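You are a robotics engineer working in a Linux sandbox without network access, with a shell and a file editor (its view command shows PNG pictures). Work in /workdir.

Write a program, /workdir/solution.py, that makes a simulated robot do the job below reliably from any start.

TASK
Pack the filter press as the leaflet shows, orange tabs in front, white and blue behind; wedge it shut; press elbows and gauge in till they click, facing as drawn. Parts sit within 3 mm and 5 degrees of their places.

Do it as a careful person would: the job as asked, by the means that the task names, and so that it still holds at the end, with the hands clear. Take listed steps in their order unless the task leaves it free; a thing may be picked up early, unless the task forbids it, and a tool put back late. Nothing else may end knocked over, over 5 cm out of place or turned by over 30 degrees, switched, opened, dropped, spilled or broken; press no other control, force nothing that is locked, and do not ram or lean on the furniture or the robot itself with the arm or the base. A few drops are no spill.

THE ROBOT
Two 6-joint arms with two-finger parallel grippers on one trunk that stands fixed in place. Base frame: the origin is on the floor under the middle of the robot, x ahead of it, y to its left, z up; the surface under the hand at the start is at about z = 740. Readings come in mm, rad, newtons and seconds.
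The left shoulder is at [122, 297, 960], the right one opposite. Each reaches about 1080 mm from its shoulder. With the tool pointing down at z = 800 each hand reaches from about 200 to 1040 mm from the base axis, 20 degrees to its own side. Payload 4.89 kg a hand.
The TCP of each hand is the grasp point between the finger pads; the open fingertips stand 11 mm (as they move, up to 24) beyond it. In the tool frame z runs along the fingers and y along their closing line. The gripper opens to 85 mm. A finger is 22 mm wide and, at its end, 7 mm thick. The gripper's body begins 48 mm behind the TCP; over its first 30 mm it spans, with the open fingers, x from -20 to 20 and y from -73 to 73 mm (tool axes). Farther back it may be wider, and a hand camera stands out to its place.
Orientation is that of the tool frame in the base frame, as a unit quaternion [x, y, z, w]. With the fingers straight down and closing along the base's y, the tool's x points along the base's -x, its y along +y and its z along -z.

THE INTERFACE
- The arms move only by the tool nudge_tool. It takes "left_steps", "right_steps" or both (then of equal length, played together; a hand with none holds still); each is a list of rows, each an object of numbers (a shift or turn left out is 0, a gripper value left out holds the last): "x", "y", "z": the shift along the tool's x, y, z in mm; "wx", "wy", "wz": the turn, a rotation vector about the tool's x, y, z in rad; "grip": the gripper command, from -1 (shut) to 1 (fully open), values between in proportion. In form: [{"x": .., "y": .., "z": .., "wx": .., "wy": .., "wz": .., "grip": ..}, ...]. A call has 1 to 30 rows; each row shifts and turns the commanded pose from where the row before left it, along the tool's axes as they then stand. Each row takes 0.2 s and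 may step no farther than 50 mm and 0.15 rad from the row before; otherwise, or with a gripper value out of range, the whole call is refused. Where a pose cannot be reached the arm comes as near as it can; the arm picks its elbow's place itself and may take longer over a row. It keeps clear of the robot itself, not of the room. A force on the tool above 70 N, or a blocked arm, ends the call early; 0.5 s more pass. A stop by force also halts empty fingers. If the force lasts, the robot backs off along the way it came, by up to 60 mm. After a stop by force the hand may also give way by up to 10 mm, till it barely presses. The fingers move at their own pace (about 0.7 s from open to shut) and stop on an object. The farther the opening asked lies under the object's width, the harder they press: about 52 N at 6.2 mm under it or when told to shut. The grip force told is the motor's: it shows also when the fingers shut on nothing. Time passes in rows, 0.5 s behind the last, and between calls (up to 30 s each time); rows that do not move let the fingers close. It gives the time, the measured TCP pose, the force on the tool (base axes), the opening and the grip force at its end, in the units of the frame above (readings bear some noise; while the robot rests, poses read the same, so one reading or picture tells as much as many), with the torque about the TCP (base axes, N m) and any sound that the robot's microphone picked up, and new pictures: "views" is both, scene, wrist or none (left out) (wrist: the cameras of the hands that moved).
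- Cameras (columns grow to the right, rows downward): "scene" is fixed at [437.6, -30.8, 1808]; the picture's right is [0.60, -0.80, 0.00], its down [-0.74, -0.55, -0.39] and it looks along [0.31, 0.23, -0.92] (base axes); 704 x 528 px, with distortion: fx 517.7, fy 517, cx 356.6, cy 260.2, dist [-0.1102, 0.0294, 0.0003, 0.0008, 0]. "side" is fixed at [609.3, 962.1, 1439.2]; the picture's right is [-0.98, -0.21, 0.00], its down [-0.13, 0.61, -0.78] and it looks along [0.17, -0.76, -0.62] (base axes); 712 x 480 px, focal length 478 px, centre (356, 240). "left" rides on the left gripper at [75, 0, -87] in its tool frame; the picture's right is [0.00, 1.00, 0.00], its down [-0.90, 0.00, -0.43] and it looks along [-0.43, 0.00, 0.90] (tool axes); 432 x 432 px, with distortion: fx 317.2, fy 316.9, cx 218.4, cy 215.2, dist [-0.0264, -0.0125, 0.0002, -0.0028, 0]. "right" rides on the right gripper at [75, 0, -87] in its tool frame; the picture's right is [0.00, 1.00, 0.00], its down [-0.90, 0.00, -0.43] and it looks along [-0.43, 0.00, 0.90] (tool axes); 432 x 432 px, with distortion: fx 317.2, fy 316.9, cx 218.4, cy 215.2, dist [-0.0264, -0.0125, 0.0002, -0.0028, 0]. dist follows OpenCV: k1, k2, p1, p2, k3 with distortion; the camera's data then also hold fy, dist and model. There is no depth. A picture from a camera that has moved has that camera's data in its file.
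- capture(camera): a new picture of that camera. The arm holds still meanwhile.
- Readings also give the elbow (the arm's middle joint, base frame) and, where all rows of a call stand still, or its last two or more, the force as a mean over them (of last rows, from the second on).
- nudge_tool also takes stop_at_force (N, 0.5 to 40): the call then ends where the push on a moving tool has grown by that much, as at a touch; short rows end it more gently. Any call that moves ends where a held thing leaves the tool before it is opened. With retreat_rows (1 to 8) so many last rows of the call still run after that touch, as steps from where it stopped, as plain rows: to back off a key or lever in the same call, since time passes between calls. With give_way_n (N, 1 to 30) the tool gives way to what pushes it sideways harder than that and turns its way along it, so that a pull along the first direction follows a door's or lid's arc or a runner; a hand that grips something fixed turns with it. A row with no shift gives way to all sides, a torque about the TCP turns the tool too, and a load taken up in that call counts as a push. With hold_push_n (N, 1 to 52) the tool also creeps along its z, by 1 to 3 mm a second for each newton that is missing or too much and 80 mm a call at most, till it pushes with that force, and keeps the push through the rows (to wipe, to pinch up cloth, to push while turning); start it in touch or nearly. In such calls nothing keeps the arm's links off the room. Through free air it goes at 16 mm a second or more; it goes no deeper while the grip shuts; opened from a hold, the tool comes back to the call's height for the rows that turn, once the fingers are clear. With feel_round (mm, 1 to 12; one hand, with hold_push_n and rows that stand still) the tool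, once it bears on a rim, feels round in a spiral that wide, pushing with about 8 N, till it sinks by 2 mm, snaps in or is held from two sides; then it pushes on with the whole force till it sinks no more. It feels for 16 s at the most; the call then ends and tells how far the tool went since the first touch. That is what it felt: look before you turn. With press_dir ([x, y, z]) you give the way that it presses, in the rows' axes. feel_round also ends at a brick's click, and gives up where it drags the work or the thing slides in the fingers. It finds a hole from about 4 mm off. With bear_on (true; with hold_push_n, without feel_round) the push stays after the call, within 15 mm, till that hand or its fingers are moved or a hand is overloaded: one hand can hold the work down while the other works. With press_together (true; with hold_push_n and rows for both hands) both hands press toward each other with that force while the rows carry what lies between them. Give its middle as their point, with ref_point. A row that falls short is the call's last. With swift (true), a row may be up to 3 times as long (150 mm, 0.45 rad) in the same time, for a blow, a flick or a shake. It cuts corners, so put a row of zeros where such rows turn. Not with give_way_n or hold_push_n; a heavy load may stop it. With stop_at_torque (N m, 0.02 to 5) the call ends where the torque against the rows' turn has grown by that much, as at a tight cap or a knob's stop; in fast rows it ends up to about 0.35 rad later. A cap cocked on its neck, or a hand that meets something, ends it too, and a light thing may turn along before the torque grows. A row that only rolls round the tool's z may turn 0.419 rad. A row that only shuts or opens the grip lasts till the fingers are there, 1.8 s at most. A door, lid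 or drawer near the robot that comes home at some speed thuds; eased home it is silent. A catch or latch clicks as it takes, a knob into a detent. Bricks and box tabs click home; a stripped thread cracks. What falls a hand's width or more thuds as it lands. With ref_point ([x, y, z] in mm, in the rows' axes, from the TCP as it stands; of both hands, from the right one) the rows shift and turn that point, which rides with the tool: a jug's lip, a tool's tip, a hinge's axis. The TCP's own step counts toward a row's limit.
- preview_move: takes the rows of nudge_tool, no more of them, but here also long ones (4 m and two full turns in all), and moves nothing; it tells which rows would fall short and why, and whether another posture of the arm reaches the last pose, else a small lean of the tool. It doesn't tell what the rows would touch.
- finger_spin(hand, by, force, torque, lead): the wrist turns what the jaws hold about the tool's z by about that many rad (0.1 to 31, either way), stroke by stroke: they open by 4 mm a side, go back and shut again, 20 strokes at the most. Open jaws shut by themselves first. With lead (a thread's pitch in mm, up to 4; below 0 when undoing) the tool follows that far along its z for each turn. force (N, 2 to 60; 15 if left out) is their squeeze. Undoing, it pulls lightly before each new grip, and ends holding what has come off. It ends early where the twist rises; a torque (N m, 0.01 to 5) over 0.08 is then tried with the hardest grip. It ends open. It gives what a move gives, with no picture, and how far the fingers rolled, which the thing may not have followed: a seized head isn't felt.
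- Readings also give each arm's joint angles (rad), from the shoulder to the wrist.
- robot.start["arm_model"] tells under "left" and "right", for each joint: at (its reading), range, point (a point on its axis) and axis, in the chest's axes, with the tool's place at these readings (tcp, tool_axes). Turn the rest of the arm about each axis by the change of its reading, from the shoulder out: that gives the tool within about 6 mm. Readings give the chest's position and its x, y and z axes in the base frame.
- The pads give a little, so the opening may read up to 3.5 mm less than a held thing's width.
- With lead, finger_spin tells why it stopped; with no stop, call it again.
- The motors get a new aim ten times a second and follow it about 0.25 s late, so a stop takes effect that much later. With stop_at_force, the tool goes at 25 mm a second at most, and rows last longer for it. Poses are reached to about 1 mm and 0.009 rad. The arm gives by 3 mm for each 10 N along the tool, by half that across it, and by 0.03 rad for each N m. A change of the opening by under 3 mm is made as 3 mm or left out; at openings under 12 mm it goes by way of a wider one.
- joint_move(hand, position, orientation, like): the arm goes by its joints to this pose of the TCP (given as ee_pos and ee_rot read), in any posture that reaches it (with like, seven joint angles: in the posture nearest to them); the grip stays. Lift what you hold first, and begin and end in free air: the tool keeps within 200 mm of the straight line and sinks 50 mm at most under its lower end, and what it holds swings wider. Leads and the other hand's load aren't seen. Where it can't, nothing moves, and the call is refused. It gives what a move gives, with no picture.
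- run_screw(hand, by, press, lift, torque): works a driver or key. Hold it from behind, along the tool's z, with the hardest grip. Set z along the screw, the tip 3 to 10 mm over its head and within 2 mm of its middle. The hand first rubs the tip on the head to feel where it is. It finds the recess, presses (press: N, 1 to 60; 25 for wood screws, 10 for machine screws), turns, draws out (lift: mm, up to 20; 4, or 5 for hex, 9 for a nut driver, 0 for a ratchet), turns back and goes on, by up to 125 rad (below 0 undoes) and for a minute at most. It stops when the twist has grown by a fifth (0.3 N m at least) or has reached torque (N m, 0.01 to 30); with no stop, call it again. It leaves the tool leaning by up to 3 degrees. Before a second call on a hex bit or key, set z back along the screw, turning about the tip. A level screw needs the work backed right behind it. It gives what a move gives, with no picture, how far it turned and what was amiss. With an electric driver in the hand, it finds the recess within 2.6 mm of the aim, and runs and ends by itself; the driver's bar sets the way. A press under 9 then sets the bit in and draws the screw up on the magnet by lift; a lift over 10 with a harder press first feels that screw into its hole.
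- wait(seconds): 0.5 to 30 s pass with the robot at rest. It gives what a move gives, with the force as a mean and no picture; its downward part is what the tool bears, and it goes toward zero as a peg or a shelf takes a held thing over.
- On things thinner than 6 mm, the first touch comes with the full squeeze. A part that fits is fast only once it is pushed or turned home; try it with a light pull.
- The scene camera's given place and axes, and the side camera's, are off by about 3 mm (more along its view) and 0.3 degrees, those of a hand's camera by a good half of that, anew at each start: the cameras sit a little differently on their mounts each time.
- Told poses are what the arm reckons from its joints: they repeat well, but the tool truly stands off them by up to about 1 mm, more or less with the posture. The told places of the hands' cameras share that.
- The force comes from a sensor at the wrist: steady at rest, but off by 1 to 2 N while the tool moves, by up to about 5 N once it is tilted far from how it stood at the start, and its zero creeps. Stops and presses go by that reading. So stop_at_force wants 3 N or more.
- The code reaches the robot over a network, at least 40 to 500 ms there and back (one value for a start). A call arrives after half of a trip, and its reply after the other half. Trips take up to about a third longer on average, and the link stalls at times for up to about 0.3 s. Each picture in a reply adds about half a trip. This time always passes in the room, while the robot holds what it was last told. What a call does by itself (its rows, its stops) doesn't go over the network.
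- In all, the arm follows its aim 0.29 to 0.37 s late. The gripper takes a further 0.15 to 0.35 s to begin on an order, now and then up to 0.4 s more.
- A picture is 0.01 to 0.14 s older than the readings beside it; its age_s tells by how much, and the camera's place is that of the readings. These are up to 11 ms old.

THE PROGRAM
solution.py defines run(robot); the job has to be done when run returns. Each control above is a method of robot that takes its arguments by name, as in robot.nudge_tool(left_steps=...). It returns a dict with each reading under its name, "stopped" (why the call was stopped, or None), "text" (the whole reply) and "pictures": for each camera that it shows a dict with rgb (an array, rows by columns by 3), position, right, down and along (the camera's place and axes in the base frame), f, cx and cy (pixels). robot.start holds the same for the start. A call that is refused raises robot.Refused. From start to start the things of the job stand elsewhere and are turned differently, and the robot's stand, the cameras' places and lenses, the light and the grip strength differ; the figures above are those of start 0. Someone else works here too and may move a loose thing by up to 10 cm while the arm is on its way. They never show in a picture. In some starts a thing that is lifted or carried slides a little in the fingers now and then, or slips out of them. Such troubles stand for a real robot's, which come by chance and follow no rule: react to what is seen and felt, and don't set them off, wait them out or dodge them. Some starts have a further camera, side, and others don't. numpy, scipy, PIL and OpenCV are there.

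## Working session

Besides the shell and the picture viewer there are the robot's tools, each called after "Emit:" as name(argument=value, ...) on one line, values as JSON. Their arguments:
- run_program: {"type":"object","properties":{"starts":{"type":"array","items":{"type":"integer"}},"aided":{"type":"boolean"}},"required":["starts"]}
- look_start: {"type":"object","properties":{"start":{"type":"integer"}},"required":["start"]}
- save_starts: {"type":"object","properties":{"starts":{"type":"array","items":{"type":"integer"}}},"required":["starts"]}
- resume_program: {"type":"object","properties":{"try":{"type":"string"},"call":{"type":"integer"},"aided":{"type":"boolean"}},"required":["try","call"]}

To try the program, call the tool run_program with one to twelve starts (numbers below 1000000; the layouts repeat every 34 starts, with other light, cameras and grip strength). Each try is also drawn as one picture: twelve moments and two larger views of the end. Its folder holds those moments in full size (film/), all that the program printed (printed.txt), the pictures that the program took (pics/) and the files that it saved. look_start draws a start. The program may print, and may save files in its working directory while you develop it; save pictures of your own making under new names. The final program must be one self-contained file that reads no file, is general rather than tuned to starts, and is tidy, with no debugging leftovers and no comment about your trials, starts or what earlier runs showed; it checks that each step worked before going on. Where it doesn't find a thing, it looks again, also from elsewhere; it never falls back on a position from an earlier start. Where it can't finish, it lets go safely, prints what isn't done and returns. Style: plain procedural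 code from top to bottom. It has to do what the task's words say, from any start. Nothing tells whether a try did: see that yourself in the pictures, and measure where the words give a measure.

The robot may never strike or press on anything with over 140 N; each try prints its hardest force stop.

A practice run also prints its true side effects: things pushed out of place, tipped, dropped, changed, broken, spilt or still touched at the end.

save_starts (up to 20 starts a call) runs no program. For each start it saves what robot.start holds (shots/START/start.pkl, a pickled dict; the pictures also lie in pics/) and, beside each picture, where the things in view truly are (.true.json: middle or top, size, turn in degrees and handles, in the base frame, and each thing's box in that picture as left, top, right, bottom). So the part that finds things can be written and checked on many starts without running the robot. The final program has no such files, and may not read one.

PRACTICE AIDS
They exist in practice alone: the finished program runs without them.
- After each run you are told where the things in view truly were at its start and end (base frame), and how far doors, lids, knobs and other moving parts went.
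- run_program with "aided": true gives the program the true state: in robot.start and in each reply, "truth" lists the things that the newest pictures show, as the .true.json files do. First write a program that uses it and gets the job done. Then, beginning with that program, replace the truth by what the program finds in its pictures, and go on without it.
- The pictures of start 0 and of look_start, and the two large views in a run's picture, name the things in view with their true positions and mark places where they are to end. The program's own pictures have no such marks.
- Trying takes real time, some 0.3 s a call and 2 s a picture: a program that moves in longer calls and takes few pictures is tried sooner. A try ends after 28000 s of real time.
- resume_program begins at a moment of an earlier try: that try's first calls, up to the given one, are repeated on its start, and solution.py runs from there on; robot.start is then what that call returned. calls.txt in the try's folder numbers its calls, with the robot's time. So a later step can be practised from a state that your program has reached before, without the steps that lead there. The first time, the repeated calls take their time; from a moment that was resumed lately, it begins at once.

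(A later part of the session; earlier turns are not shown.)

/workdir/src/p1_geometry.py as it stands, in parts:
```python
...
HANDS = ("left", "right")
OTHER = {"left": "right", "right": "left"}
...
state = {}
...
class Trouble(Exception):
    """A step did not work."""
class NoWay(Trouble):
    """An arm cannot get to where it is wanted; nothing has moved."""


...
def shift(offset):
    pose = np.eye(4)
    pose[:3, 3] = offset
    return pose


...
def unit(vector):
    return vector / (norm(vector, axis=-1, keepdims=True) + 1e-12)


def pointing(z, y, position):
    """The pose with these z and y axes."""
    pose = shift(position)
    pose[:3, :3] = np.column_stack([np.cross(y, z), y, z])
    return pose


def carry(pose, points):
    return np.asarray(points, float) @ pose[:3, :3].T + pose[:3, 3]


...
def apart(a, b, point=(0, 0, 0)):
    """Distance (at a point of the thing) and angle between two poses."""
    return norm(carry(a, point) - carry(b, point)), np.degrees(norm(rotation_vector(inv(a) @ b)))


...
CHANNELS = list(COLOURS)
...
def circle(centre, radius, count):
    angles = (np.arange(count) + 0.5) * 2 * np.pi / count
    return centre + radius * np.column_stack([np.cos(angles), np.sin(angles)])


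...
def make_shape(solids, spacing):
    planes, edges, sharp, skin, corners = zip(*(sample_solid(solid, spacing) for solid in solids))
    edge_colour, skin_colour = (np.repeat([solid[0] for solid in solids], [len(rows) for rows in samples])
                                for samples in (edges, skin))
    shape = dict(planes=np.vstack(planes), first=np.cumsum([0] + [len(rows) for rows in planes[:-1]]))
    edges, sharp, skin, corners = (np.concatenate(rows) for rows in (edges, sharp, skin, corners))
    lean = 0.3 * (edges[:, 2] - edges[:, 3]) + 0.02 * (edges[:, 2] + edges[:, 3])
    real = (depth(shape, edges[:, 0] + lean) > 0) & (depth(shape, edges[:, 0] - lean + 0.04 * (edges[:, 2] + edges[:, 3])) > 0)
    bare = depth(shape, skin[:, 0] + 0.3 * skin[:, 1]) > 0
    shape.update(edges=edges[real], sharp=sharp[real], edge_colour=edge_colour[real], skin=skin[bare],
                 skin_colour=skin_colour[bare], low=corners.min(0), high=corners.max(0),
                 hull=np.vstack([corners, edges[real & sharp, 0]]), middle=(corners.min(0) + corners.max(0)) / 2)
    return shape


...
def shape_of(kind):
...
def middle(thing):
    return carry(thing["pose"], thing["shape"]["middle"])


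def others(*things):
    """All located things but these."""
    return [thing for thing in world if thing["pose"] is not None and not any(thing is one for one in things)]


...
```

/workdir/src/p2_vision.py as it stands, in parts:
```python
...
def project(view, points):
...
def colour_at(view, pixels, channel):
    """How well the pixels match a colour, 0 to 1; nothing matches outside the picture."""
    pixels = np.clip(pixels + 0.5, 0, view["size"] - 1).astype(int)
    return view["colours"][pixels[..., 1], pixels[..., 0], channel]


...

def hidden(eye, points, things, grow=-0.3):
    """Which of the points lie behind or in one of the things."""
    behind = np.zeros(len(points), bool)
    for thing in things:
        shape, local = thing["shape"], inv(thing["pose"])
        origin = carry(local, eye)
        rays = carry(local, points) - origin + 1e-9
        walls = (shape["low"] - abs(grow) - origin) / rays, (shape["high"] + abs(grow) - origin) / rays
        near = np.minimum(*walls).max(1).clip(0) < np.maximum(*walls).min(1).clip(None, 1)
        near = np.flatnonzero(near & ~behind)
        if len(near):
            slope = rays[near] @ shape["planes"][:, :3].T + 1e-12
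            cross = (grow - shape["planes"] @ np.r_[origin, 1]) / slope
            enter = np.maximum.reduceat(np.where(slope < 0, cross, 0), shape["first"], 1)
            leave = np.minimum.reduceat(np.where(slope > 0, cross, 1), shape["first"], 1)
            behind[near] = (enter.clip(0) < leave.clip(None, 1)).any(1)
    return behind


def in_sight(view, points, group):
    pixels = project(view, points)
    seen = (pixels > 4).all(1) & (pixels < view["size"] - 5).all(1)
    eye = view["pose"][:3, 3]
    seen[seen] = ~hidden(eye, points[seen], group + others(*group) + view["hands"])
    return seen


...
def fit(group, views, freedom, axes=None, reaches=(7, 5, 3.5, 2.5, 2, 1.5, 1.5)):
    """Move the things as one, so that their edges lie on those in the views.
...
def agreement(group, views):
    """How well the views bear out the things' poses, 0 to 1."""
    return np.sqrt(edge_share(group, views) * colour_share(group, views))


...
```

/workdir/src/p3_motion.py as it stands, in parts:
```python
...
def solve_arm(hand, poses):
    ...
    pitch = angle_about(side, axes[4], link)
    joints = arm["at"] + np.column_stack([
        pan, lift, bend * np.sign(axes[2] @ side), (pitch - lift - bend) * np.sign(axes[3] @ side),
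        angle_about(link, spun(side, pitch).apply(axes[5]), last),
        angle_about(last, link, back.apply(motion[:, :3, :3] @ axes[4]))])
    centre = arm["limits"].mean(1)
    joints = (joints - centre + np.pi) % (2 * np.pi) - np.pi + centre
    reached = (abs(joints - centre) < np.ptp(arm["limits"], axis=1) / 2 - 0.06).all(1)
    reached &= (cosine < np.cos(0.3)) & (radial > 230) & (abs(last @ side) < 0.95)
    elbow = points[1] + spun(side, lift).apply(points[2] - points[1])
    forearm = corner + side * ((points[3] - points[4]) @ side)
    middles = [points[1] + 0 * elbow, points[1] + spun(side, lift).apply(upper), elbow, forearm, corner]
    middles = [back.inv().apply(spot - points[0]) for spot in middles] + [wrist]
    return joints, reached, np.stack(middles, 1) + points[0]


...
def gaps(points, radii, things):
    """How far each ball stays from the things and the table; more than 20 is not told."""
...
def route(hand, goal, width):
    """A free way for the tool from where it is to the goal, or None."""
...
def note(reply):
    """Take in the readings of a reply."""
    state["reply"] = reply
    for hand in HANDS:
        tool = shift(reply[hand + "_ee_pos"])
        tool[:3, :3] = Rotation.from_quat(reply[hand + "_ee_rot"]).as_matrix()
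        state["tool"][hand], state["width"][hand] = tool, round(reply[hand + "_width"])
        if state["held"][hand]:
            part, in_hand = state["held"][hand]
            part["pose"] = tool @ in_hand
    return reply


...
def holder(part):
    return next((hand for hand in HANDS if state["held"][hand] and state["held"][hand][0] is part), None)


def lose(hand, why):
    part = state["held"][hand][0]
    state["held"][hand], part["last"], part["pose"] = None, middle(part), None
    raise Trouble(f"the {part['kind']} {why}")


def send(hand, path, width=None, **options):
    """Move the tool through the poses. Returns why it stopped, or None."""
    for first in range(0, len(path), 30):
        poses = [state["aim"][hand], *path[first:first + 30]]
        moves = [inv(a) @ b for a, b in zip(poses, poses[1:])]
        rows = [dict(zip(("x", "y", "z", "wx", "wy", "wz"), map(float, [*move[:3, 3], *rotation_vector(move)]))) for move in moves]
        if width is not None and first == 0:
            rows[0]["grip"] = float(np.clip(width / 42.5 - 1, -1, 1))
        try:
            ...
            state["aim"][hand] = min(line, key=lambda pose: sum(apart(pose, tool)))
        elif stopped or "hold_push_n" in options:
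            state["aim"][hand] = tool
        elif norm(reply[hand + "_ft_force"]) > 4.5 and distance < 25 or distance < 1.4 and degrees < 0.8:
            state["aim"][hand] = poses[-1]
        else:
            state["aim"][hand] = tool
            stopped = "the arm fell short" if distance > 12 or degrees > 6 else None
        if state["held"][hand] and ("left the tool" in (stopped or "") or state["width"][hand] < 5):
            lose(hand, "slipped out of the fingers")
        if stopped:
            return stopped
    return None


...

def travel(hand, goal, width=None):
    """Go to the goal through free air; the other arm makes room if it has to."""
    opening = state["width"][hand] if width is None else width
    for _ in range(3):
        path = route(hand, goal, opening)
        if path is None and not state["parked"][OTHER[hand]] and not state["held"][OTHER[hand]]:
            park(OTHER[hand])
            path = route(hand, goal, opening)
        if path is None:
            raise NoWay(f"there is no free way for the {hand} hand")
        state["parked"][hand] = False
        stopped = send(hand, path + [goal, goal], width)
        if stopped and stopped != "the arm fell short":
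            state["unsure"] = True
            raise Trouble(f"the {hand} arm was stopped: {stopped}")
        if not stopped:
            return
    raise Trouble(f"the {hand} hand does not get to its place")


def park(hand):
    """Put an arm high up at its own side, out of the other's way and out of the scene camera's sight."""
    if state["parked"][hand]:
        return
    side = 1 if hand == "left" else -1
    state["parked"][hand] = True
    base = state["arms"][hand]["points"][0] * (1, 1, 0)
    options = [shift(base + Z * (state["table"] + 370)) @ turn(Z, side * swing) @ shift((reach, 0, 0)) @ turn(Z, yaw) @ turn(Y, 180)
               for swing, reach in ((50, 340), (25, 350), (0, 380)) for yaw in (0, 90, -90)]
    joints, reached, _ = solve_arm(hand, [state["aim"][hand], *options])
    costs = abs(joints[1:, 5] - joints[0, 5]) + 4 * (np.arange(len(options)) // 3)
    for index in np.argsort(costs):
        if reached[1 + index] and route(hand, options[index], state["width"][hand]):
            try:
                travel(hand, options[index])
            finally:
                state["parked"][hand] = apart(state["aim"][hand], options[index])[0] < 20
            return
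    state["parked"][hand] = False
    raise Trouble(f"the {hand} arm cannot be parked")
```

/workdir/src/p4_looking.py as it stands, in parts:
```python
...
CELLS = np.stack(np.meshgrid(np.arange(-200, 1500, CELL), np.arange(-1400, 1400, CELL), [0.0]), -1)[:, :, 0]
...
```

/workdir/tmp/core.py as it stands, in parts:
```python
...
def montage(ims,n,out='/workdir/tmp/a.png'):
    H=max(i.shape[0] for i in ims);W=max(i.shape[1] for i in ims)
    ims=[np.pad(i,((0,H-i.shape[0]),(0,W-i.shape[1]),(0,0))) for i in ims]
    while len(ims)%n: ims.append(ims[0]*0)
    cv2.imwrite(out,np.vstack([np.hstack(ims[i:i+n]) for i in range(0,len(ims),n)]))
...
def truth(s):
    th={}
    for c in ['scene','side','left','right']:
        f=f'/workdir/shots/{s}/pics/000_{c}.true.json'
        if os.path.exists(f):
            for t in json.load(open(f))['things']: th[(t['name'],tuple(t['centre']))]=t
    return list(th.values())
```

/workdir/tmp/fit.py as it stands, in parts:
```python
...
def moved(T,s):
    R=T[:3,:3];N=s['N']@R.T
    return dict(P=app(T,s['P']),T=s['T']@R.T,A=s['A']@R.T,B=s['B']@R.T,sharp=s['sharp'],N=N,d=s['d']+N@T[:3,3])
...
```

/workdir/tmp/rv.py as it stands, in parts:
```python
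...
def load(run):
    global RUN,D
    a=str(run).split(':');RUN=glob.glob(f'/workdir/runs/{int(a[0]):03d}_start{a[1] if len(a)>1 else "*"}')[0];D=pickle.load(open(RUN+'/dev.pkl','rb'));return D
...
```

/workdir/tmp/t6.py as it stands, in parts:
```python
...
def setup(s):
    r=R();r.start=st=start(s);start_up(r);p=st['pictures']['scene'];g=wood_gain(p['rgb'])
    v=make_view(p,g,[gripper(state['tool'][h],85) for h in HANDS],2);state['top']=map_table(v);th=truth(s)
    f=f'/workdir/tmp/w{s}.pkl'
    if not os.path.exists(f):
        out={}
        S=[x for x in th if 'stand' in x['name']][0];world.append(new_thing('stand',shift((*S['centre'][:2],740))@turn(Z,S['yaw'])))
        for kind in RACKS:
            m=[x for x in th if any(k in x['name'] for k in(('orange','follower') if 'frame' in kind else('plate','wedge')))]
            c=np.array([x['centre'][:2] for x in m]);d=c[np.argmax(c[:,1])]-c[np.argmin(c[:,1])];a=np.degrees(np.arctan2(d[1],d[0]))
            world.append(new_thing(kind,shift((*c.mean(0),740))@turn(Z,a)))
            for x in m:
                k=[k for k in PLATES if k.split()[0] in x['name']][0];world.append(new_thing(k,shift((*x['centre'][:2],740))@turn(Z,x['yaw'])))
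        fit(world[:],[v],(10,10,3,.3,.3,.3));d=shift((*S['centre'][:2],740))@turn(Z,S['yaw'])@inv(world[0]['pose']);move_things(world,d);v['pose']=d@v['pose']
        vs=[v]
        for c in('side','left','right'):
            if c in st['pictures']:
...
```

```bash
cd /workdir; grep -B6 -A6 "would meet" runs/011_start3/log.txt | cut -c1-380 | head -40; time python3 tmp/t6.py $(seq 0 33) 2>&1 | cut -c1-260
```

```text
[501  1168s   65c]     > right 11  [899.9, -568.6, 1038.2] F [0.2, -0.1, 0.6] w 85.3
[502  1171s   65c]    photo right
[502  1171s   65c]   look pts 400
[503  1171s   65c]     > right 17  [881.9, 25.5, 1037.3] F [-0.2, -0.2, 0.6] w 85.3
[504  1175s   65c]    photo right
[504  1175s   65c]   look pts 400
[505  1175s   65c]     > left 20  [400.2, -34.0, 1040.2] F [0.1, -0.2, 0.0] w 85.3 left hand out of reach, approached as far as the arm can: row 18 (row 18: the arm would meet the other arm; short by 26.0 mm and 0.052 rad)
[506  1180s   65c]     > left 3  [400.1, -34.1, 1040.1] F [0.1, -0.3, 1.0] w 85.3 left hand out of reach, approached as far as the arm can: row 1 (row 1: the arm would meet the other arm; short by 26.0 mm and 0.052 rad)
[507  1180s   65c]     > left 3  [400.1, -34.1, 1040.1] F [-0.3, -0.2, 0.7] w 85.3 left hand out of reach, approached as far as the arm can: row 1 (row 1: the arm would meet the other arm; short by 26.0 mm and 0.052 rad)
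[507  1181s   65c]    !! the left hand does not get to its place
[507  1181s   65c]   !! the left hand does not get to its place
[507  1181s   65c]  !! the blue elbow does not get to its place
[507  1181s   65c] park left
[508  1181s   66c]   > left 30  [381.1, 441.8, 1074.9] F [-0.1, -0.1, -0.8] w 85.3
[509  1188s   66c]   > left 9  [278.9, 680.7, 1111.7] F [0.2, -0.6, -0.4] w 85.3
0  r0 l0 r0 l0 r10 l0 r10 l0 l30 l0 l30 l0 r10 | l0w17c0.4>0c0.0 l0w17c0.4>0c0.0 l8w17c0.5>0c0.0 9s
1  r0 l0 r0 l0 r0 l0 r0 l0 r0 l10 r0 l10 r0 | l0w17c0.4>0c0.0 l15w17c0.7>0c0.0 r0w17c0.0>0c0.0 6s
2  r10 l0 r10 l0 r10 l0 r10 l0 r0 l0 r0 l0 r0 | l0w17c0.4>15c0.0 l0w17c0.4>30c0.0 r0w17c0.0>0c0.0 8s
3  r0 l0 r0 l0 r0 l0 r0 l0 r0 l0 r0 l0 r0 | l0w17c0.4>0c0.0 l15w17c0.7>0c0.0 l0w17c0.0>0c0.0 7s
4  r0 l0 r0 l0 r0 l0 r0 l0 r0 l0 r0 l10 r0 | l0w17c0.4>0c0.0 l0w17c0.4>0c0.0 r0w17c0.0>0c0.0 7s
5  r0 l0 r0 l0 r0 l0 r0 l0 r0 l0 r0 l0 r0 | l0w17c0.4>0c0.0 l0w17c0.4>0c0.0 l0w17c0.0>0c0.0 6s
6  l0 l0 l0 l0 r0 l0 l0 l0 r0 l0 r0 l0 r0 | r0w17c0.4>0c0.0 r0w17c0.4>0c0.0 l0w17c0.0>0c0.0 7s
7  l10 l0 l20 l0 l20 l0 r20 l0 r20 l0 r10 l0 r10 | l0w17c0.4>30c0.0 r17w17c1.8>0c1.0 r0w17c0.0>0c0.0 9s
8  r0 l0 r0 l0 r0 l0 r0 l0 r0 l0 r0 l0 r0 | r0w17c0.4>0c0.0 l0w17c0.4>0c0.0 l0w17c0.0>0c0.0 7s
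9  l20 l0 r10 l0 r10 l0 r10 l0 r10 l0 r0 l0 r0 | l0w17c0.4>15c0.0 r0w17c0.4>0c0.0 l1w17c0.0>15c0.0 10s
10  r10 l0 r10 l0 r0 l0 r0 l0 r0 l0 r0 l10 r0 | l0w17c0.4>15c0.0 r19w17c1.3>0c1.0 l0w17c0.0>15c0.0 8s
11  r10 r20 r0 l20 r0 l10 r0 l10 r0 l10 r0 l10 r0 | l0w17c0.4>15c0.0 l0w17c0.4>15c0.0 l15w17c0.2>15c0.0 11s
12  r0 l0 r0 l0 r0 l0 r0 l0 r0 l0 r0 l0 r0 | l0w17c0.4>0c0.0 l0w17c0.4>0c0.0 l0w43c1.0>15c0.0 7s
13  r0 l0 r0 l0 r0 l0 r0 l0 r0 l0 r0 l0 r0 | ![24, 24]l30w17ok0 l0w17c0.4>0c0.0 l0w17c0.0>0c0.0 11s
14  r0 l10 r0 l10 r0 l10 r0 l10 r0 l20 r0 l20 r10 | l0w17c0.4>0c0.0 l0w17c0.4>0c0.0 l0w17c0.0>0c0.0 9s
15  l30 l10 r30 l10 r30 l10 r20 l10 r20 l20 r10 ![0, 24]l0w18FAIL r0 | r0w17c0.4>0c0.0 r0w17c0.4>0c0.0 r0w17c0.0>0c0.0 23s
16  r0 l0 r0 l0 r0 l0 r0 l0 r0 l0 r0 l0 r10 | l0w17c0.4>0c0.0 l0w17c0.4>0c0.0 l0w17c0.0>0c0.0 8s
17  r0 r0 r0 r0 r0 r0 r0 r0 r0 r0 r0 r10 r0 | l15w17c0.7>0c0.0 l0w17c0.4>0c0.0 l0w17c0.0>0c0.0 7s
18  l0 l0 r10 l0 r0 l0 r0 l0 r0 l0 r0 l0 r0 | l0w17c0.4>30c0.0 l0w17c0.4>15c0.0 ![24, 20]l45w43ok0 7s
19  l10 l0 r10 l0 r10 l0 r10 l0 r0 l0 r0 l0 r0 | l9w17c0.9>15c0.0 l0w17c0.4>30c0.0 r15w17c0.2>0c0.0 7s
20  r0 l0 r0 l0 r0 l0 r0 l0 r0 l0 r0 l0 r0 | l0w17c0.4>0c0.0 l0w17c0.4>0c0.0 l0w17c0.0>0c0.0 6s
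21  r0 l0 r0 l0 r0 l0 r0 l0 r0 l0 r0 l0 r0 | r15w17c0.7>0c0.0 r0w17c0.4>0c0.0 l0w43c1.4>0c0.0 6s
22  r20 l0 r10 l0 r10 l0 r10 l0 r0 l0 r0 l0 r0 | l0w17c0.4>15c0.0 r0w17c0.4>0c0.0 r0w17c0.0>0c0.0 8s
23  r10 l0 r10 l0 r10 l0 r10 l0 r0 l0 r0 l0 r0 | l0w17c0.4>15c0.0 r0w17c0.4>0c0.0 r0w17c0.0>0c0.0 7s
24  r0 l0 r0 l0 r0 l0 r0 l0 r0 l0 r0 l0 r0 | l0w17c0.4>0c0.0 r0w17c0.4>0c0.0 l0w17c0.0>0c0.0 7s
25  r0 l0 r0 l0 r0 l0 r0 l0 r0 l0 r0 l0 r0 | l0w17c0.4>0c0.0 r0w17c0.4>0c0.0 l0w17c0.0>0c0.0 7s
26  r0 l0 r0 l0 r0 l0 r0 l0 r0 l10 r0 l0 r0 | l0w17c0.0>0c1.0 l0w17c0.0>0c1.0 r0w17c0.0>0c0.0 6s
27  r20 l10 r10 l0 r10 l0 r10 l0 r0 l0 r0 l0 r0 | l0w17c0.4>30c0.0 l0w17c0.4>30c0.0 gauge:absent 6s
28  r0 l0 r0 l0 r0 l0 r0 l0 r0 l0 r0 l0 r0 | l0w17c0.4>0c0.0 l0w17c0.4>15c0.0 l0w17c0.0>0c0.0 7s
29  r0 l0 r0 l0 r0 l0 r0 l0 r0 l0 r0 l0 r0 | l0w17c0.4>0c0.0 l0w17c0.4>0c0.0 l0w17c0.0>0c0.0 6s
30  l30 l0 r30 l0 r30 l0 r20 l0 r20 l0 r10 l0 r10 | r9w17c0.9>0c0.0 ![24, 0]l0w17ok0 r0w17c0.0>0c0.0 15s
31  l10 l0 r10 l0 r10 l0 r10 l0 r0 l0 r0 l0 r0 | r30w17c0.9>0c0.0 l0w17c0.4>30c0.0 r0w17c0.0>0c0.0 7s
32  l10 l0 r10 l0 r10 l0 r10 l0 r0 l0 r0 l0 r0 | l0w17c0.4>15c0.0 l12w17c1.3>30c0.0 ![24, 24]NOPICK 7s
33  r10 l0 r10 l0 r10 l0 r0 l0 r0 l0 r0 l0 r0 | l0w17c0.4>15c0.0 l0w17c0.4>15c0.0 r0w17c0.0>0c0.0 8s
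real	5m4.797s
user	5m3.135s
sys	0m1.287s
```

```bash
cd /workdir; cat > tmp/plan_draw.py <<'E'
import sys; A=sys.argv[1:]; sys.argv=['x']; __name__='m'
exec(open('/workdir/tmp/t6.py').read())
ims=[]
for s in map(int,A):
    setup(s); im=np.full((460,620,3),255,np.uint8); P=lambda p:(int(310-p[1]/2.5),int(455-p[0]/2.5))
    for c in CELLS[state['top']]: cv2.circle(im,P(c),1,(200,225,240),-1)
    for t in world:
        h=carry(t['pose'],t['shape']['hull']); col={'r':(0,0,255),'b':(255,0,0),'g':(0,0,0),'s':(0,120,0),'o':(0,128,255)}.get(t['kind'][0],(120,120,120))
        cv2.polylines(im,[cv2.convexHull(np.array([P(p) for p in h]))],True,col,1)
        if t['kind'] in('stand',): cv2.circle(im,P(carry(t['pose'],(-137,-26,0))),3,(0,0,255),-1)
    for h in HANDS: cv2.circle(im,P(state['arms'][h]['points'][0]),6,(0,0,0),-1)
    ims.append(cv2.putText(im,str(s),(4,14),0,.5,(0,0,0),1))
    print(s,[(t['kind'],t['pose'][:3,3].round().tolist(),t['pose'][:3,2].round(2).tolist()) for t in world if t['kind'] in('gauge','follower')], state['arms']['left']['points'][0])
montage(ims,3)
E
python3 tmp/plan_draw.py 13 15 18 30 32 3
```

```text
13 [('follower', [685.0, 435.0, 740.0], [-0.0, -0.0, 1.0]), ('gauge', [538.0, 74.0, 749.0], [-0.0, 1.0, -0.0])] [ 59.88 419.99 959.8 ]
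15 [('follower', [858.0, 420.0, 740.0], [-0.0, -0.0, 1.0]), ('gauge', [657.0, -138.0, 749.0], [0.66, 0.75, -0.0])] [ 60.08 419.79 959.9 ]
18 [('follower', [780.0, 439.0, 740.0], [0.0, 0.0, 1.0]), ('gauge', [1090.0, 764.0, 749.0], [-0.86, 0.5, 0.0])] [ 60.08 419.89 959.9 ]
30 [('follower', [871.0, 532.0, 740.0], [-0.0, 0.0, 1.0]), ('gauge', [663.0, 70.0, 749.0], [1.0, 0.03, 0.0])] [ 60.18 419.89 960.1 ]
32 [('follower', [753.0, 440.0, 740.0], [0.0, 0.0, 1.0]), ('gauge', [1177.0, 756.0, 749.0], [-0.72, -0.7, 0.0])] [ 59.98 419.99 960.  ]
3 [('follower', [662.0, 354.0, 740.0], [-0.0, 0.0, 1.0]), ('gauge', [587.0, 495.0, 749.0], [0.44, -0.9, 0.0])] [ 59.98 419.99 959.9 ]
```

View /workdir/tmp/a.png

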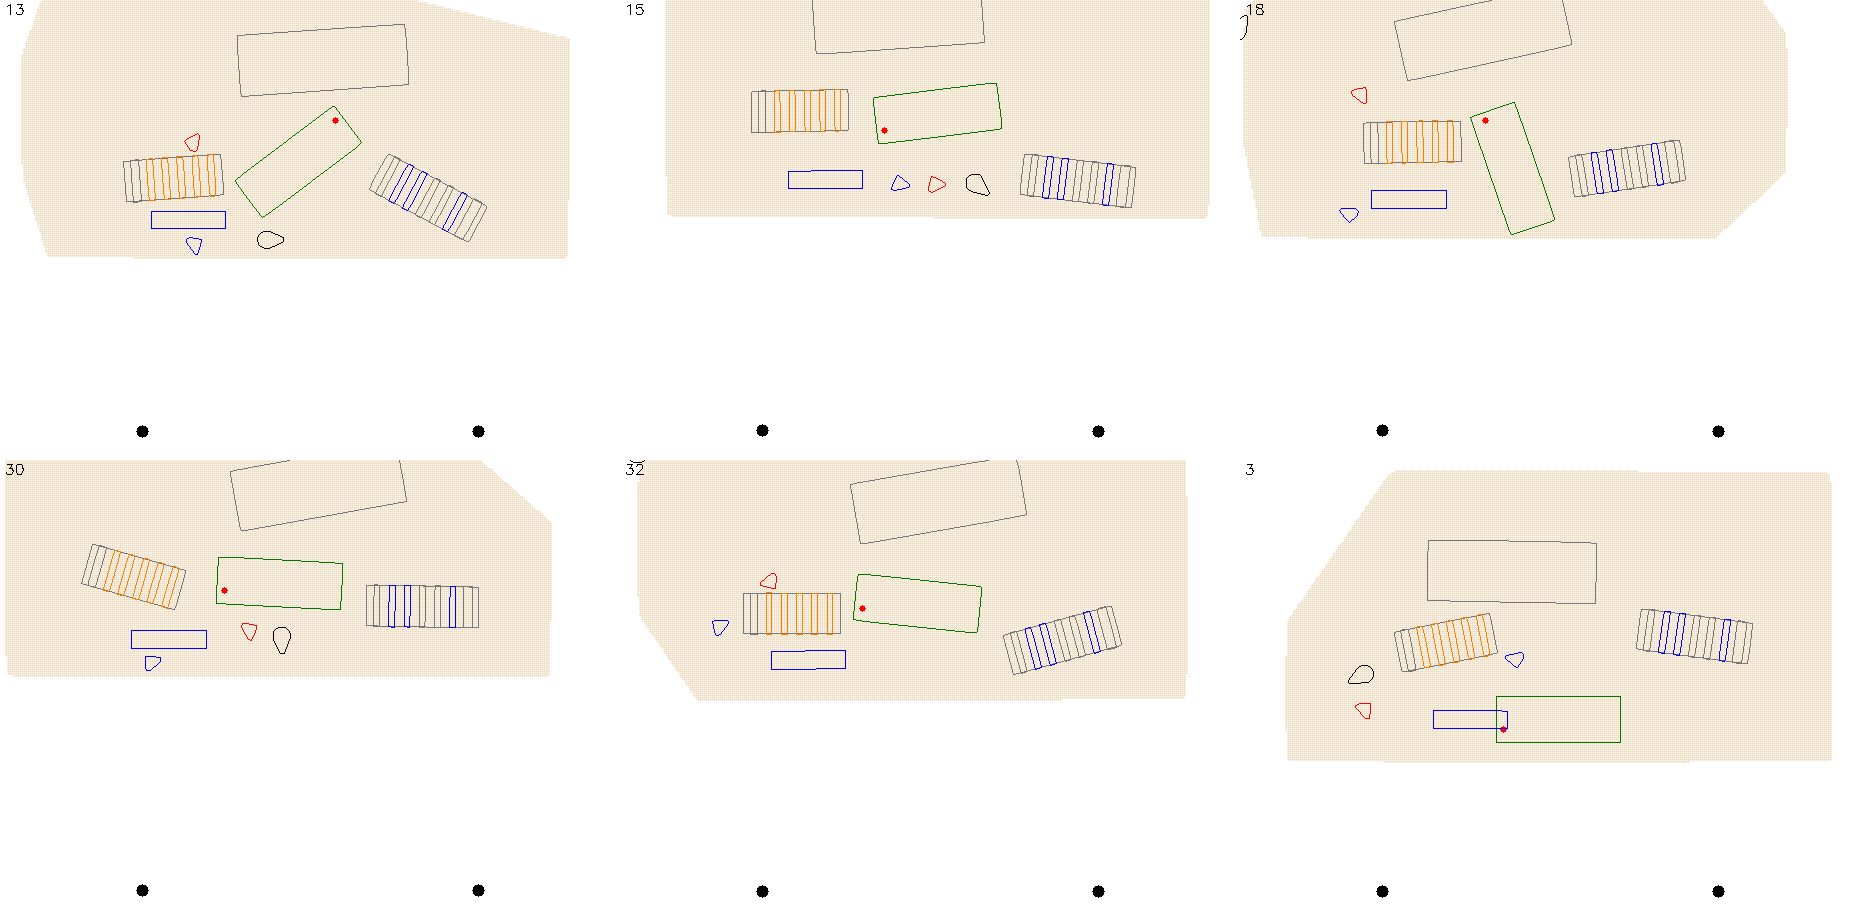

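```bash
cd /workdir; tail -qn1 runs/010*/printed.txt runs/011*/printed.txt; grep -h -A5 "is_seated" runs/011_start5/log.txt | grep "track" | grep -v stand | cut -c20-130 | head -24; grep -h "stop_at_force': 25\|stop_at_force': 6" runs/011_start5/log.txt | cut -c20-150 | tail -8
```

```text
gauge right 0.73 0.6 1.0 True
wr:0.94/0.9/0.1 ol:0.84/0.1/0.4 br:0.77/0.6/0.1 ol:0.85/0.4/0.1 wr:0.89/1.1/0.2 ol:0.83/0.6/0.7 br:0.80/0.4/0.4 ol:0.82/1.0/0.2 wr:0.87/1.1/0.3 ol:0.81/1.0/0.3 br:0.82/1.0/0.2 fl:0.86/0.7/0.1 wr:0.91/0.7/0.5 rr:0.85/0.3/0.2+ br:0.80/0.4/0.3+ gl:0.81/1.2/0.6+

wr:0.94/0.7/1.2 ol:0.83/0.7/0.4 br:0.82/0.5/1.0 ol:0.81/0.8/0.2 wr:0.94/0.3/1.2 ol:0.84/1.1/0.1 br:0.81/0.4/1.0 ol:0.84/0.4/0.2 wr:0.93/0.4/1.4 ol:0.76/1.0/0.4 br:0.75/0.4/1.0 fl:0.78/0.3/0.7 wr:0.90/1.3/0.4 rr:0.87/2.9/16.3+
wr:0.94/0.8/1.0 ol:0.83/0.8/0.2 br:0.82/0.5/0.8 ol:0.74/0.7/0.2 wr:0.91/0.7/0.8 ol:0.85/0.4/0.5 br:0.82/0.4/0.6 ol:0.82/0.2/0.2 wr:0.93/1.2/1.0 ol:0.86/0.1/0.3 br:0.81/0.8/0.8 fl:0.77/0.4/0.3 wr:0.94/0.4/0.4 rr:0.88/0.4/0.5+ br:0.83/0.5/0.7+ gl:0.80/1.0/3.4+
wr:0.91/0.4/1.1 ol:0.83/0.3/0.5 br:0.86/0.3/1.1 ol:0.82/0.4/0.2 wr:0.92/0.4/1.2 ol:0.84/0.4/0.3 br:0.85/0.2/1.3 ol:0.84/0.5/0.3 wr:0.93/3.1/1.1 ol:0.81/0.6/0.3 br:0.85/0.3/1.4 fl:0.79/0.5/0.8 wr:0.94/0.5/0.3 rr:0.78/1.6/4.9+ br:0.80/0.6/0.6+ gr:0.18/4.5/0.5-
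wl:0.95/0.5/0.1 ol:0.88/0.1/0.4 bl:0.83/0.3/0.2 ol:0.88/0.8/0.1 wr:0.83/1.8/0.2 ol:0.88/0.7/0.3 bl:0.82/0.6/0.3 ol:0.81/1.3/0.4 wr:0.90/0.7/0.2 ol:0.89/0.4/0.3 br:0.78/1.4/0.1 fl:0.91/1.3/0.3 wr:0.96/0.8/0.2 rl:0.85/2.0/3.5- bl:0.85/0.8/0.4+ gr:0.80/0.4/2.6+
  #78 track white plate [v51] 0.91 moved [-0.4, 0.1, 0.1] [-0.1, 1.1, 0.0] -> [717.1, -13.2, 737.9] yaw 176.1 z
  #79 track white plate [v51] 0.82 moved [0.4, -0.1, 0.1] [0.1, -1.2, 0.0] -> [717.2, -13.2, 737.9] yaw -3.9 z 
  #87 track orange frame [v66] 0.83 moved [-0.1, 0.2, 0.2] [0.2, 0.4, -0.2] -> [702.1, -12.3, 737.9] yaw 175.4 
  #88 track orange frame [v66] 0.77 moved [0.1, -0.3, 0.2] [-0.1, -0.5, -0.1] -> [702.2, -12.3, 737.9] yaw -4.5
  #96 track blue plate [v82] 0.86 moved [-0.2, -0.1, 0.1] [-0.1, 1.1, 0.1] -> [689.3, -10.5, 738.0] yaw 176.0 z
  #97 track blue plate [v82] 0.82 moved [0.2, 0.1, 0.1] [0.2, -1.0, 0.0] -> [689.3, -10.5, 737.9] yaw -4.0 z [-
  #105 track orange frame [v97] 0.82 moved [0.2, 0.3, 0.0] [0.1, -0.1, 0.1] -> [673.7, -10.1, 737.9] yaw 175.9 
  #106 track orange frame [v97] 0.75 moved [-0.2, -0.4, 0.1] [0.0, 0.3, 0.1] -> [673.4, -10.1, 737.9] yaw -4.0 
  #113 track white plate [v113] 0.92 moved [0.0, 0.3, 0.2] [-0.1, 1.1, 0.1] -> [661.1, -9.0, 738.1] yaw 176.0 z
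  #114 track white plate [v113] 0.87 moved [-0.0, -0.3, 0.1] [0.1, -1.1, 0.1] -> [661.1, -9.0, 738.1] yaw -4.0 
  #122 track orange frame [v128] 0.84 moved [0.2, 0.3, 0.1] [0.2, 0.1, 0.1] -> [646.3, -8.6, 738.0] yaw 176.0 z
  #123 track orange frame [v128] 0.78 moved [-0.3, -0.4, 0.2] [0.0, -0.0, 0.2] -> [646.2, -8.3, 738.1] yaw -4.0
  #130 track blue plate [v144] 0.85 moved [-0.0, -0.1, 0.1] [-0.1, 1.3, 0.1] -> [633.8, -7.0, 738.2] yaw 176.1 
  #131 track blue plate [v144] 0.81 moved [0.0, -0.0, 0.1] [0.1, -1.3, 0.2] -> [633.8, -7.0, 738.2] yaw -3.8 z 
  #139 track orange frame [v159] 0.84 moved [0.4, 0.1, 0.0] [0.1, 0.3, 0.0] -> [618.4, -5.7, 738.2] yaw 176.0 z
  #140 track orange frame [v159] 0.78 moved [-0.4, -0.2, 0.0] [-0.0, -0.3, 0.2] -> [618.5, -5.7, 738.2] yaw -3.
  #148 track white plate [v174] 0.93 moved [3.1, 0.2, 0.1] [-0.1, 1.0, 0.3] -> [602.1, -5.1, 738.4] yaw 176.2 z
  #149 track white plate [v174] 0.84 moved [-3.2, -0.2, 0.1] [0.0, -1.1, 0.2] -> [602.3, -5.1, 738.4] yaw -3.9 
  #157 track orange frame [v189] 0.81 moved [0.6, 0.2, -0.0] [0.2, -0.2, 0.1] -> [589.5, -3.8, 738.4] yaw 175.9
  #158 track orange frame [v189] 0.74 moved [-0.7, -0.3, 0.0] [0.1, 0.3, 0.2] -> [589.3, -3.6, 738.5] yaw -4.0 
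  #166 track blue plate [v205] 0.85 moved [0.0, 0.3, 0.0] [-0.0, 1.4, 0.1] -> [577.9, -3.4, 738.7] yaw 176.0 z 
  #167 track blue plate [v205] 0.81 moved [-0.0, -0.3, 0.1] [0.1, -1.3, 0.2] -> [577.9, -3.4, 738.7] yaw -3.9 z
  #175 track follower [v220] 0.79 moved [-0.1, 0.5, -0.0] [0.0, 0.8, 0.1] -> [561.0, -1.7, 738.7] yaw 176.0 z [
  #182 track wedge [v235] 0.94 moved [0.5, 0.0, 0.1] [0.0, -0.0, 0.3] -> [538.5, -0.0, 738.8] yaw 176.2 z [0.0,
   > left 5 {'stop_at_force': 6} [647.2, 12.1, 863.0] F [-1.2, -0.4, 2.8] w 18.0 stopped in row 5 (left hand): the force on the too
   > right 5 {'stop_at_force': 6} [629.9, -26.5, 865.5] F [-1.1, 0.7, 2.1] w 18.0 stopped in row 5 (right hand): the force on the t
   > left 5 {'stop_at_force': 6} [619.4, 14.2, 862.4] F [-1.8, 0.9, 2.9] w 18.0 stopped in row 5 (left hand): the force on the tool
   > right 5 {'stop_at_force': 6} [599.5, -25.4, 864.4] F [1.3, 3.6, 0.0] w 18.0 stopped in row 5 (right hand): the force on the to
   > left 5 {'stop_at_force': 6} [591.9, 16.3, 862.5] F [-2.2, 1.7, 3.4] w 18.0
   > right 5 {'stop_at_force': 6} [574.7, -23.0, 863.0] F [-1.8, -0.4, 0.2] w 18.0 stopped in row 5 (right hand): the force on the 
   > left 5 {'stop_at_force': 6} [553.5, -1.1, 863.2] F [-1.3, 0.3, -0.1] w 18.0 stopped in row 5 (left hand): the force on the too
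    > right 23 {'stop_at_force': 25} [534.1, 0.6, 861.7] F [-0.7, -3.3, 10.4] w 18.0
```

```bash
cd /workdir; cat > tmp/moved.py <<'E'
import sys; A=sys.argv[1:]; sys.argv=['x']
exec(open('/workdir/tmp/rv.py').read())
for s in range(1,7):
    load(f'11:{s}'); th=truth(s); f=[f for f in D['fits'] if f['tag']=='track' and len(f['world'])>20][20]
    out=[]
    for k,p in f['world']:
        if p is None: continue
        key={'stand':'stand','red elbow':'red','blue elbow':'blue filtrate','wedge':'wedge','follower':'follower'}.get(k)
        m=[t for t in th if key and key in t['name']]
        if m: out.append(f"{k}:{norm(carry(p,shape_of(k)['middle'])[:2]-m[0]['centre'][:2]):.0f}")
    g=[carry(p,shape_of(k)['middle']) for f in D['fits'] for k,p in [f['world'][f['group'][0]]] if k=='gauge' and f['score'] and f['score']>.6 and p[2,3]<760]
    print(s,out,np.ptp(g,axis=0), sum('scene' in l for l in open(RUN+'/log.txt')))
E
python3 tmp/moved.py
```

```text
1 ['stand:1', 'red elbow:1', 'blue elbow:3', 'follower:1', 'wedge:0'] [0.83 3.12 0.96] 1
2 ['stand:0', 'red elbow:7', 'blue elbow:5', 'follower:0', 'wedge:2'] [7.03 1.74 0.66] 1
3 ['stand:2', 'red elbow:10', 'blue elbow:11', 'follower:1', 'wedge:1'] [6.71 5.69 0.81] 10
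4 ['stand:1', 'red elbow:8', 'blue elbow:6', 'follower:1', 'wedge:1'] [8.   4.13 0.33] 1
5 ['stand:1', 'red elbow:3', 'blue elbow:6', 'follower:1', 'wedge:1'] [4.39 1.83 2.2 ] 1
6 ['stand:1', 'red elbow:7', 'blue elbow:7', 'follower:1', 'wedge:0'] [8.71 0.57 0.77] 1
```

```bash
cd /workdir; cp -r src tmp/src_011; python3 - <<'E'
import re
def sub(f,a,b,n=1):
    s=open(f).read(); assert s.count(a)>=1,(f,a); assert n==0 or s.count(a)==n,(f,a,s.count(a)); open(f,'w').write(s.replace(a,b))
f='src/p1_geometry.py'
sub(f,'''    shape = dict(planes=np.vstack(planes), first=np.cumsum([0] + [len(rows) for rows in planes[:-1]]))
''','''    shape = dict(planes=np.vstack(planes), first=np.cumsum([0] + [len(rows) for rows in planes[:-1]]),
                 colours=np.array([solid[0] for solid in solids]))
''')
sub(f,'''    """An arm cannot get to where it is wanted; nothing has moved."""''','''    """An arm cannot get to where it is wanted."""


class Mishap(Trouble):
    """Things may no longer be where they were thought to be."""''')
f='src/p2_vision.py'
s=open(f).read()
a=s.index('def hidden('); b=s.index('def in_sight(')
s=s[:a]+'''def first_hit(eye, points, things, grow=-0.3):
    """At which share of its way the ray to each point meets one of the things (1 if it does not), and which colour."""
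    share, colour = np.ones(len(points)), np.full(len(points), CHANNELS.index("wood"))
    for thing in things:
        shape, local = thing["shape"], inv(thing["pose"])
        origin = carry(local, eye)
        rays = carry(local, points) - origin + 1e-9
        walls = (shape["low"] - abs(grow) - origin) / rays, (shape["high"] + abs(grow) - origin) / rays
        near = np.flatnonzero(np.minimum(*walls).max(1).clip(0) < np.minimum(np.maximum(*walls).min(1), share))
        if len(near):
            slope = rays[near] @ shape["planes"][:, :3].T + 1e-12
            cross = (grow - shape["planes"] @ np.r_[origin, 1]) / slope
            enter = np.maximum.reduceat(np.where(slope < 0, cross, 0), shape["first"], 1).clip(0)
            enter[enter >= np.minimum.reduceat(np.where(slope > 0, cross, 1), shape["first"], 1)] = 1
            nearer = enter.min(1) < share[near]
            share[near[nearer]], colour[near[nearer]] = enter[nearer].min(1), shape["colours"][enter[nearer].argmin(1)]
    return share, colour


def hidden(eye, points, things, grow=-0.3):
    """Which of the points lie behind or in one of the things."""
    return first_hit(eye, points, things, grow)[0] < 1


'''+s[b:]
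s=s.rstrip('\n')+'''


def evidence(view, part, target, radius, count=130):
    """A small picture around a target. For each pixel: how far away the known things are, and how much
    it speaks for each colour rather than for what those things usually look like."""
    eye = view["pose"][:3, 3]
    ahead = unit(target - eye)
    camera = pointing(ahead, unit(np.cross(ahead, view["pose"][:3, 0])), eye)
    line = np.linspace(-radius, radius, count) / norm(target - eye)
    rays = np.stack(np.meshgrid(line, line, [1.0]), -1).reshape(-1, 3) @ camera[:3, :3].T
    length = (eye[2] - state["table"]) / np.maximum(-rays[:, 2], 0.05)
    ends = eye + rays * length[:, None]
    share, behind = first_hit(eye, ends, others(part) + view["hands"])
    pixels = project(view, ends)
    inside = (pixels > 1).all(1) & (pixels < view["size"] - 2).all(1)
    match = colour_at(view, pixels, slice(None))
    usual = np.zeros_like(match)
    for colour in set(behind[inside]):
        usual[behind == colour] = match[inside & (behind == colour)].mean(0)
    usual = usual.clip(0.05, 0.7)
    odds = np.log((0.3 + 0.4 * match) / (usual * match + (1 - usual) * (1 - match))) * inside[:, None]
    return inv(camera), line, (share * length).reshape(count, count), odds.reshape(count, count, -1)


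def likely_poses(part, views, spot, reach):
    """Poses of a part near a spot that explain the colours in the views, found by trial and selection."""
    shape, random = part["shape"], np.random.default_rng(0)
    size = norm(shape["high"] - shape["low"])
    maps = [evidence(view, part, spot, reach + size / 2) for view in views]
    chosen = np.linspace(0, len(shape["skin"]) - 1, 200).astype(int)
    points, normals = shape["skin"][chosen, 0] - shape["middle"], shape["skin"][chosen, 1]

    def merit(turns, places, samples=slice(None)):
        total = 0
        for to_camera, line, distance, odds in maps:
            axes = (to_camera[:3, :3] @ turns).transpose(0, 2, 1)
            centres = carry(to_camera, places)[:, None]
            local = points[samples] @ axes + centres
            facing = (-(normals[samples] @ axes) * unit(centres)).sum(2).clip(0)
            cells = np.rint((local[..., :2] / local[..., 2:] - line[0]) / (line[1] - line[0])).clip(0, len(line) - 1)
            column, row = np.moveaxis(cells.astype(int), -1, 0)
            seen = local[..., 2] < distance[row, column] + 2
            total += (facing * seen * odds[row, column, shape["skin_colour"][chosen][samples]]).sum(1)
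        return total

    turns = Rotation.random(24000, random_state=0).as_matrix()
    places = spot + random.uniform(-reach, reach, (len(turns), 3))
    places[:, 2] = state["table"] + abs(places[:, 2] - state["table"])
    best = np.argsort(-merit(turns, places, slice(None, None, 5)))[:1200]
    for scale in np.geomspace(1, 0.15, 6):
        turns, places = turns[best], places[best]
        scores = merit(turns, places)
        for _ in range(min(60, 9000 // len(scores))):
            sway = random.normal(0, scale, (len(scores), 6)) * random.uniform(0.1, 1, (len(scores), 1))
            new_turns, new_places = Rotation.from_rotvec(0.7 * sway[:, :3]).as_matrix() @ turns, places + size / 7 * sway[:, 3:]
            new_scores = merit(new_turns, new_places)
            better = new_scores > scores
            turns[better], places[better], scores[better] = new_turns[better], new_places[better], new_scores[better]
        best = np.argsort(-scores)[:len(scores) * 3 // 5]
    poses = []
    for index in best:
        pose = pointing(turns[index, :, 2], turns[index, :, 1], places[index]) @ shift(-shape["middle"])
        if all(sum(apart(pose, other, shape["middle"])) > 18 for other in poses):
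            poses.append(pose)
    return poses[:14]


def rummage(part, views, spot, reach):
    """Find a part near a spot, however it lies. Returns its agreement, less a fine for sticking in other things."""
    results = []
    for part["pose"] in likely_poses(part, views, spot, reach):
        for _ in range(2):
            fit([part], views, (5, 5, 5, 8, 8, 8))
        hull = carry(part["pose"], part["shape"]["hull"])
        sunk = -gaps(hull, np.zeros(len(hull)), others(part)).min()
        results.append((agreement([part], views) - 0.02 * max(sunk - 3, 0), part["pose"]))
    score, part["pose"] = max(results, key=lambda entry: entry[0])
    return score


'''
open(f,'w').write(s)

f='src/p3_motion.py'
sub(f,'cosine < np.cos(0.3)','cosine < np.cos(0.22)')
s=open(f).read()
a=s.index('def lose('); b=s.index('def send(')
s=s[:a]+'''def lose(part, why):
    """Forget where a part is."""
    if holder(part):
        state["held"][holder(part)] = None
    part.update(last=middle(part), pose=None, on=None)
    raise Mishap(f"the {part['kind']} {why}")


'''+s[b:]
open(f,'w').write(s)
sub(f,'''    state["reply"] = reply
''','''    state["reply"], state["views"] = reply, {}
''')
sub(f,'''        if state["held"][hand] and ("left the tool" in (stopped or "") or state["width"][hand] < 5):
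            lose(hand, "slipped out of the fingers")
''','''        for who, load in state["held"].items():
            if load and (state["width"][who] < 5 or who == hand and "left the tool" in (stopped or "")):
                lose(load[0], "slipped out of the fingers")
''')
s=open(f).read()
a=s.index('def travel('); b=s.index('def park(')
s=s[:a]+'''def travel(hand, goal, width=None):
    """Go to the goal through free air; the other arm makes room if it has to."""
    opening, other = state["width"][hand] if width is None else width, OTHER[hand]
    for _ in range(3):
        path = route(hand, goal, opening)
        if path is not None:
            state["parked"][hand] = False
            stopped = send(hand, path + [goal, goal], width)
            if not stopped:
                return
            if stopped != "the arm fell short":
                raise Mishap(f"the {hand} arm was stopped: {stopped}")
        if not state["parked"][other] and not state["held"][other]:
            park(other)
        elif path is None:
            break
    raise NoWay(f"there is no free way for the {hand} hand")


'''+s[b:]
open(f,'w').write(s)
sub(f,'''    raise Trouble(f"the {hand} arm cannot be parked")''','''    raise NoWay(f"the {hand} arm cannot be parked")''')
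E
sed -n '/^def park/,$p' src/p3_motion.py
```

```text
def park(hand):
    """Put an arm high up at its own side, out of the other's way and out of the scene camera's sight."""
    if state["parked"][hand]:
        return
    side = 1 if hand == "left" else -1
    state["parked"][hand] = True
    base = state["arms"][hand]["points"][0] * (1, 1, 0)
    options = [shift(base + Z * (state["table"] + 370)) @ turn(Z, side * swing) @ shift((reach, 0, 0)) @ turn(Z, yaw) @ turn(Y, 180)
               for swing, reach in ((50, 340), (25, 350), (0, 380)) for yaw in (0, 90, -90)]
    joints, reached, _ = solve_arm(hand, [state["aim"][hand], *options])
    costs = abs(joints[1:, 5] - joints[0, 5]) + 4 * (np.arange(len(options)) // 3)
    for index in np.argsort(costs):
        if reached[1 + index] and route(hand, options[index], state["width"][hand]):
            try:
                travel(hand, options[index])
            finally:
                state["parked"][hand] = apart(state["aim"][hand], options[index])[0] < 20
            return
    state["parked"][hand] = False
    raise NoWay(f"the {hand} arm cannot be parked")
```

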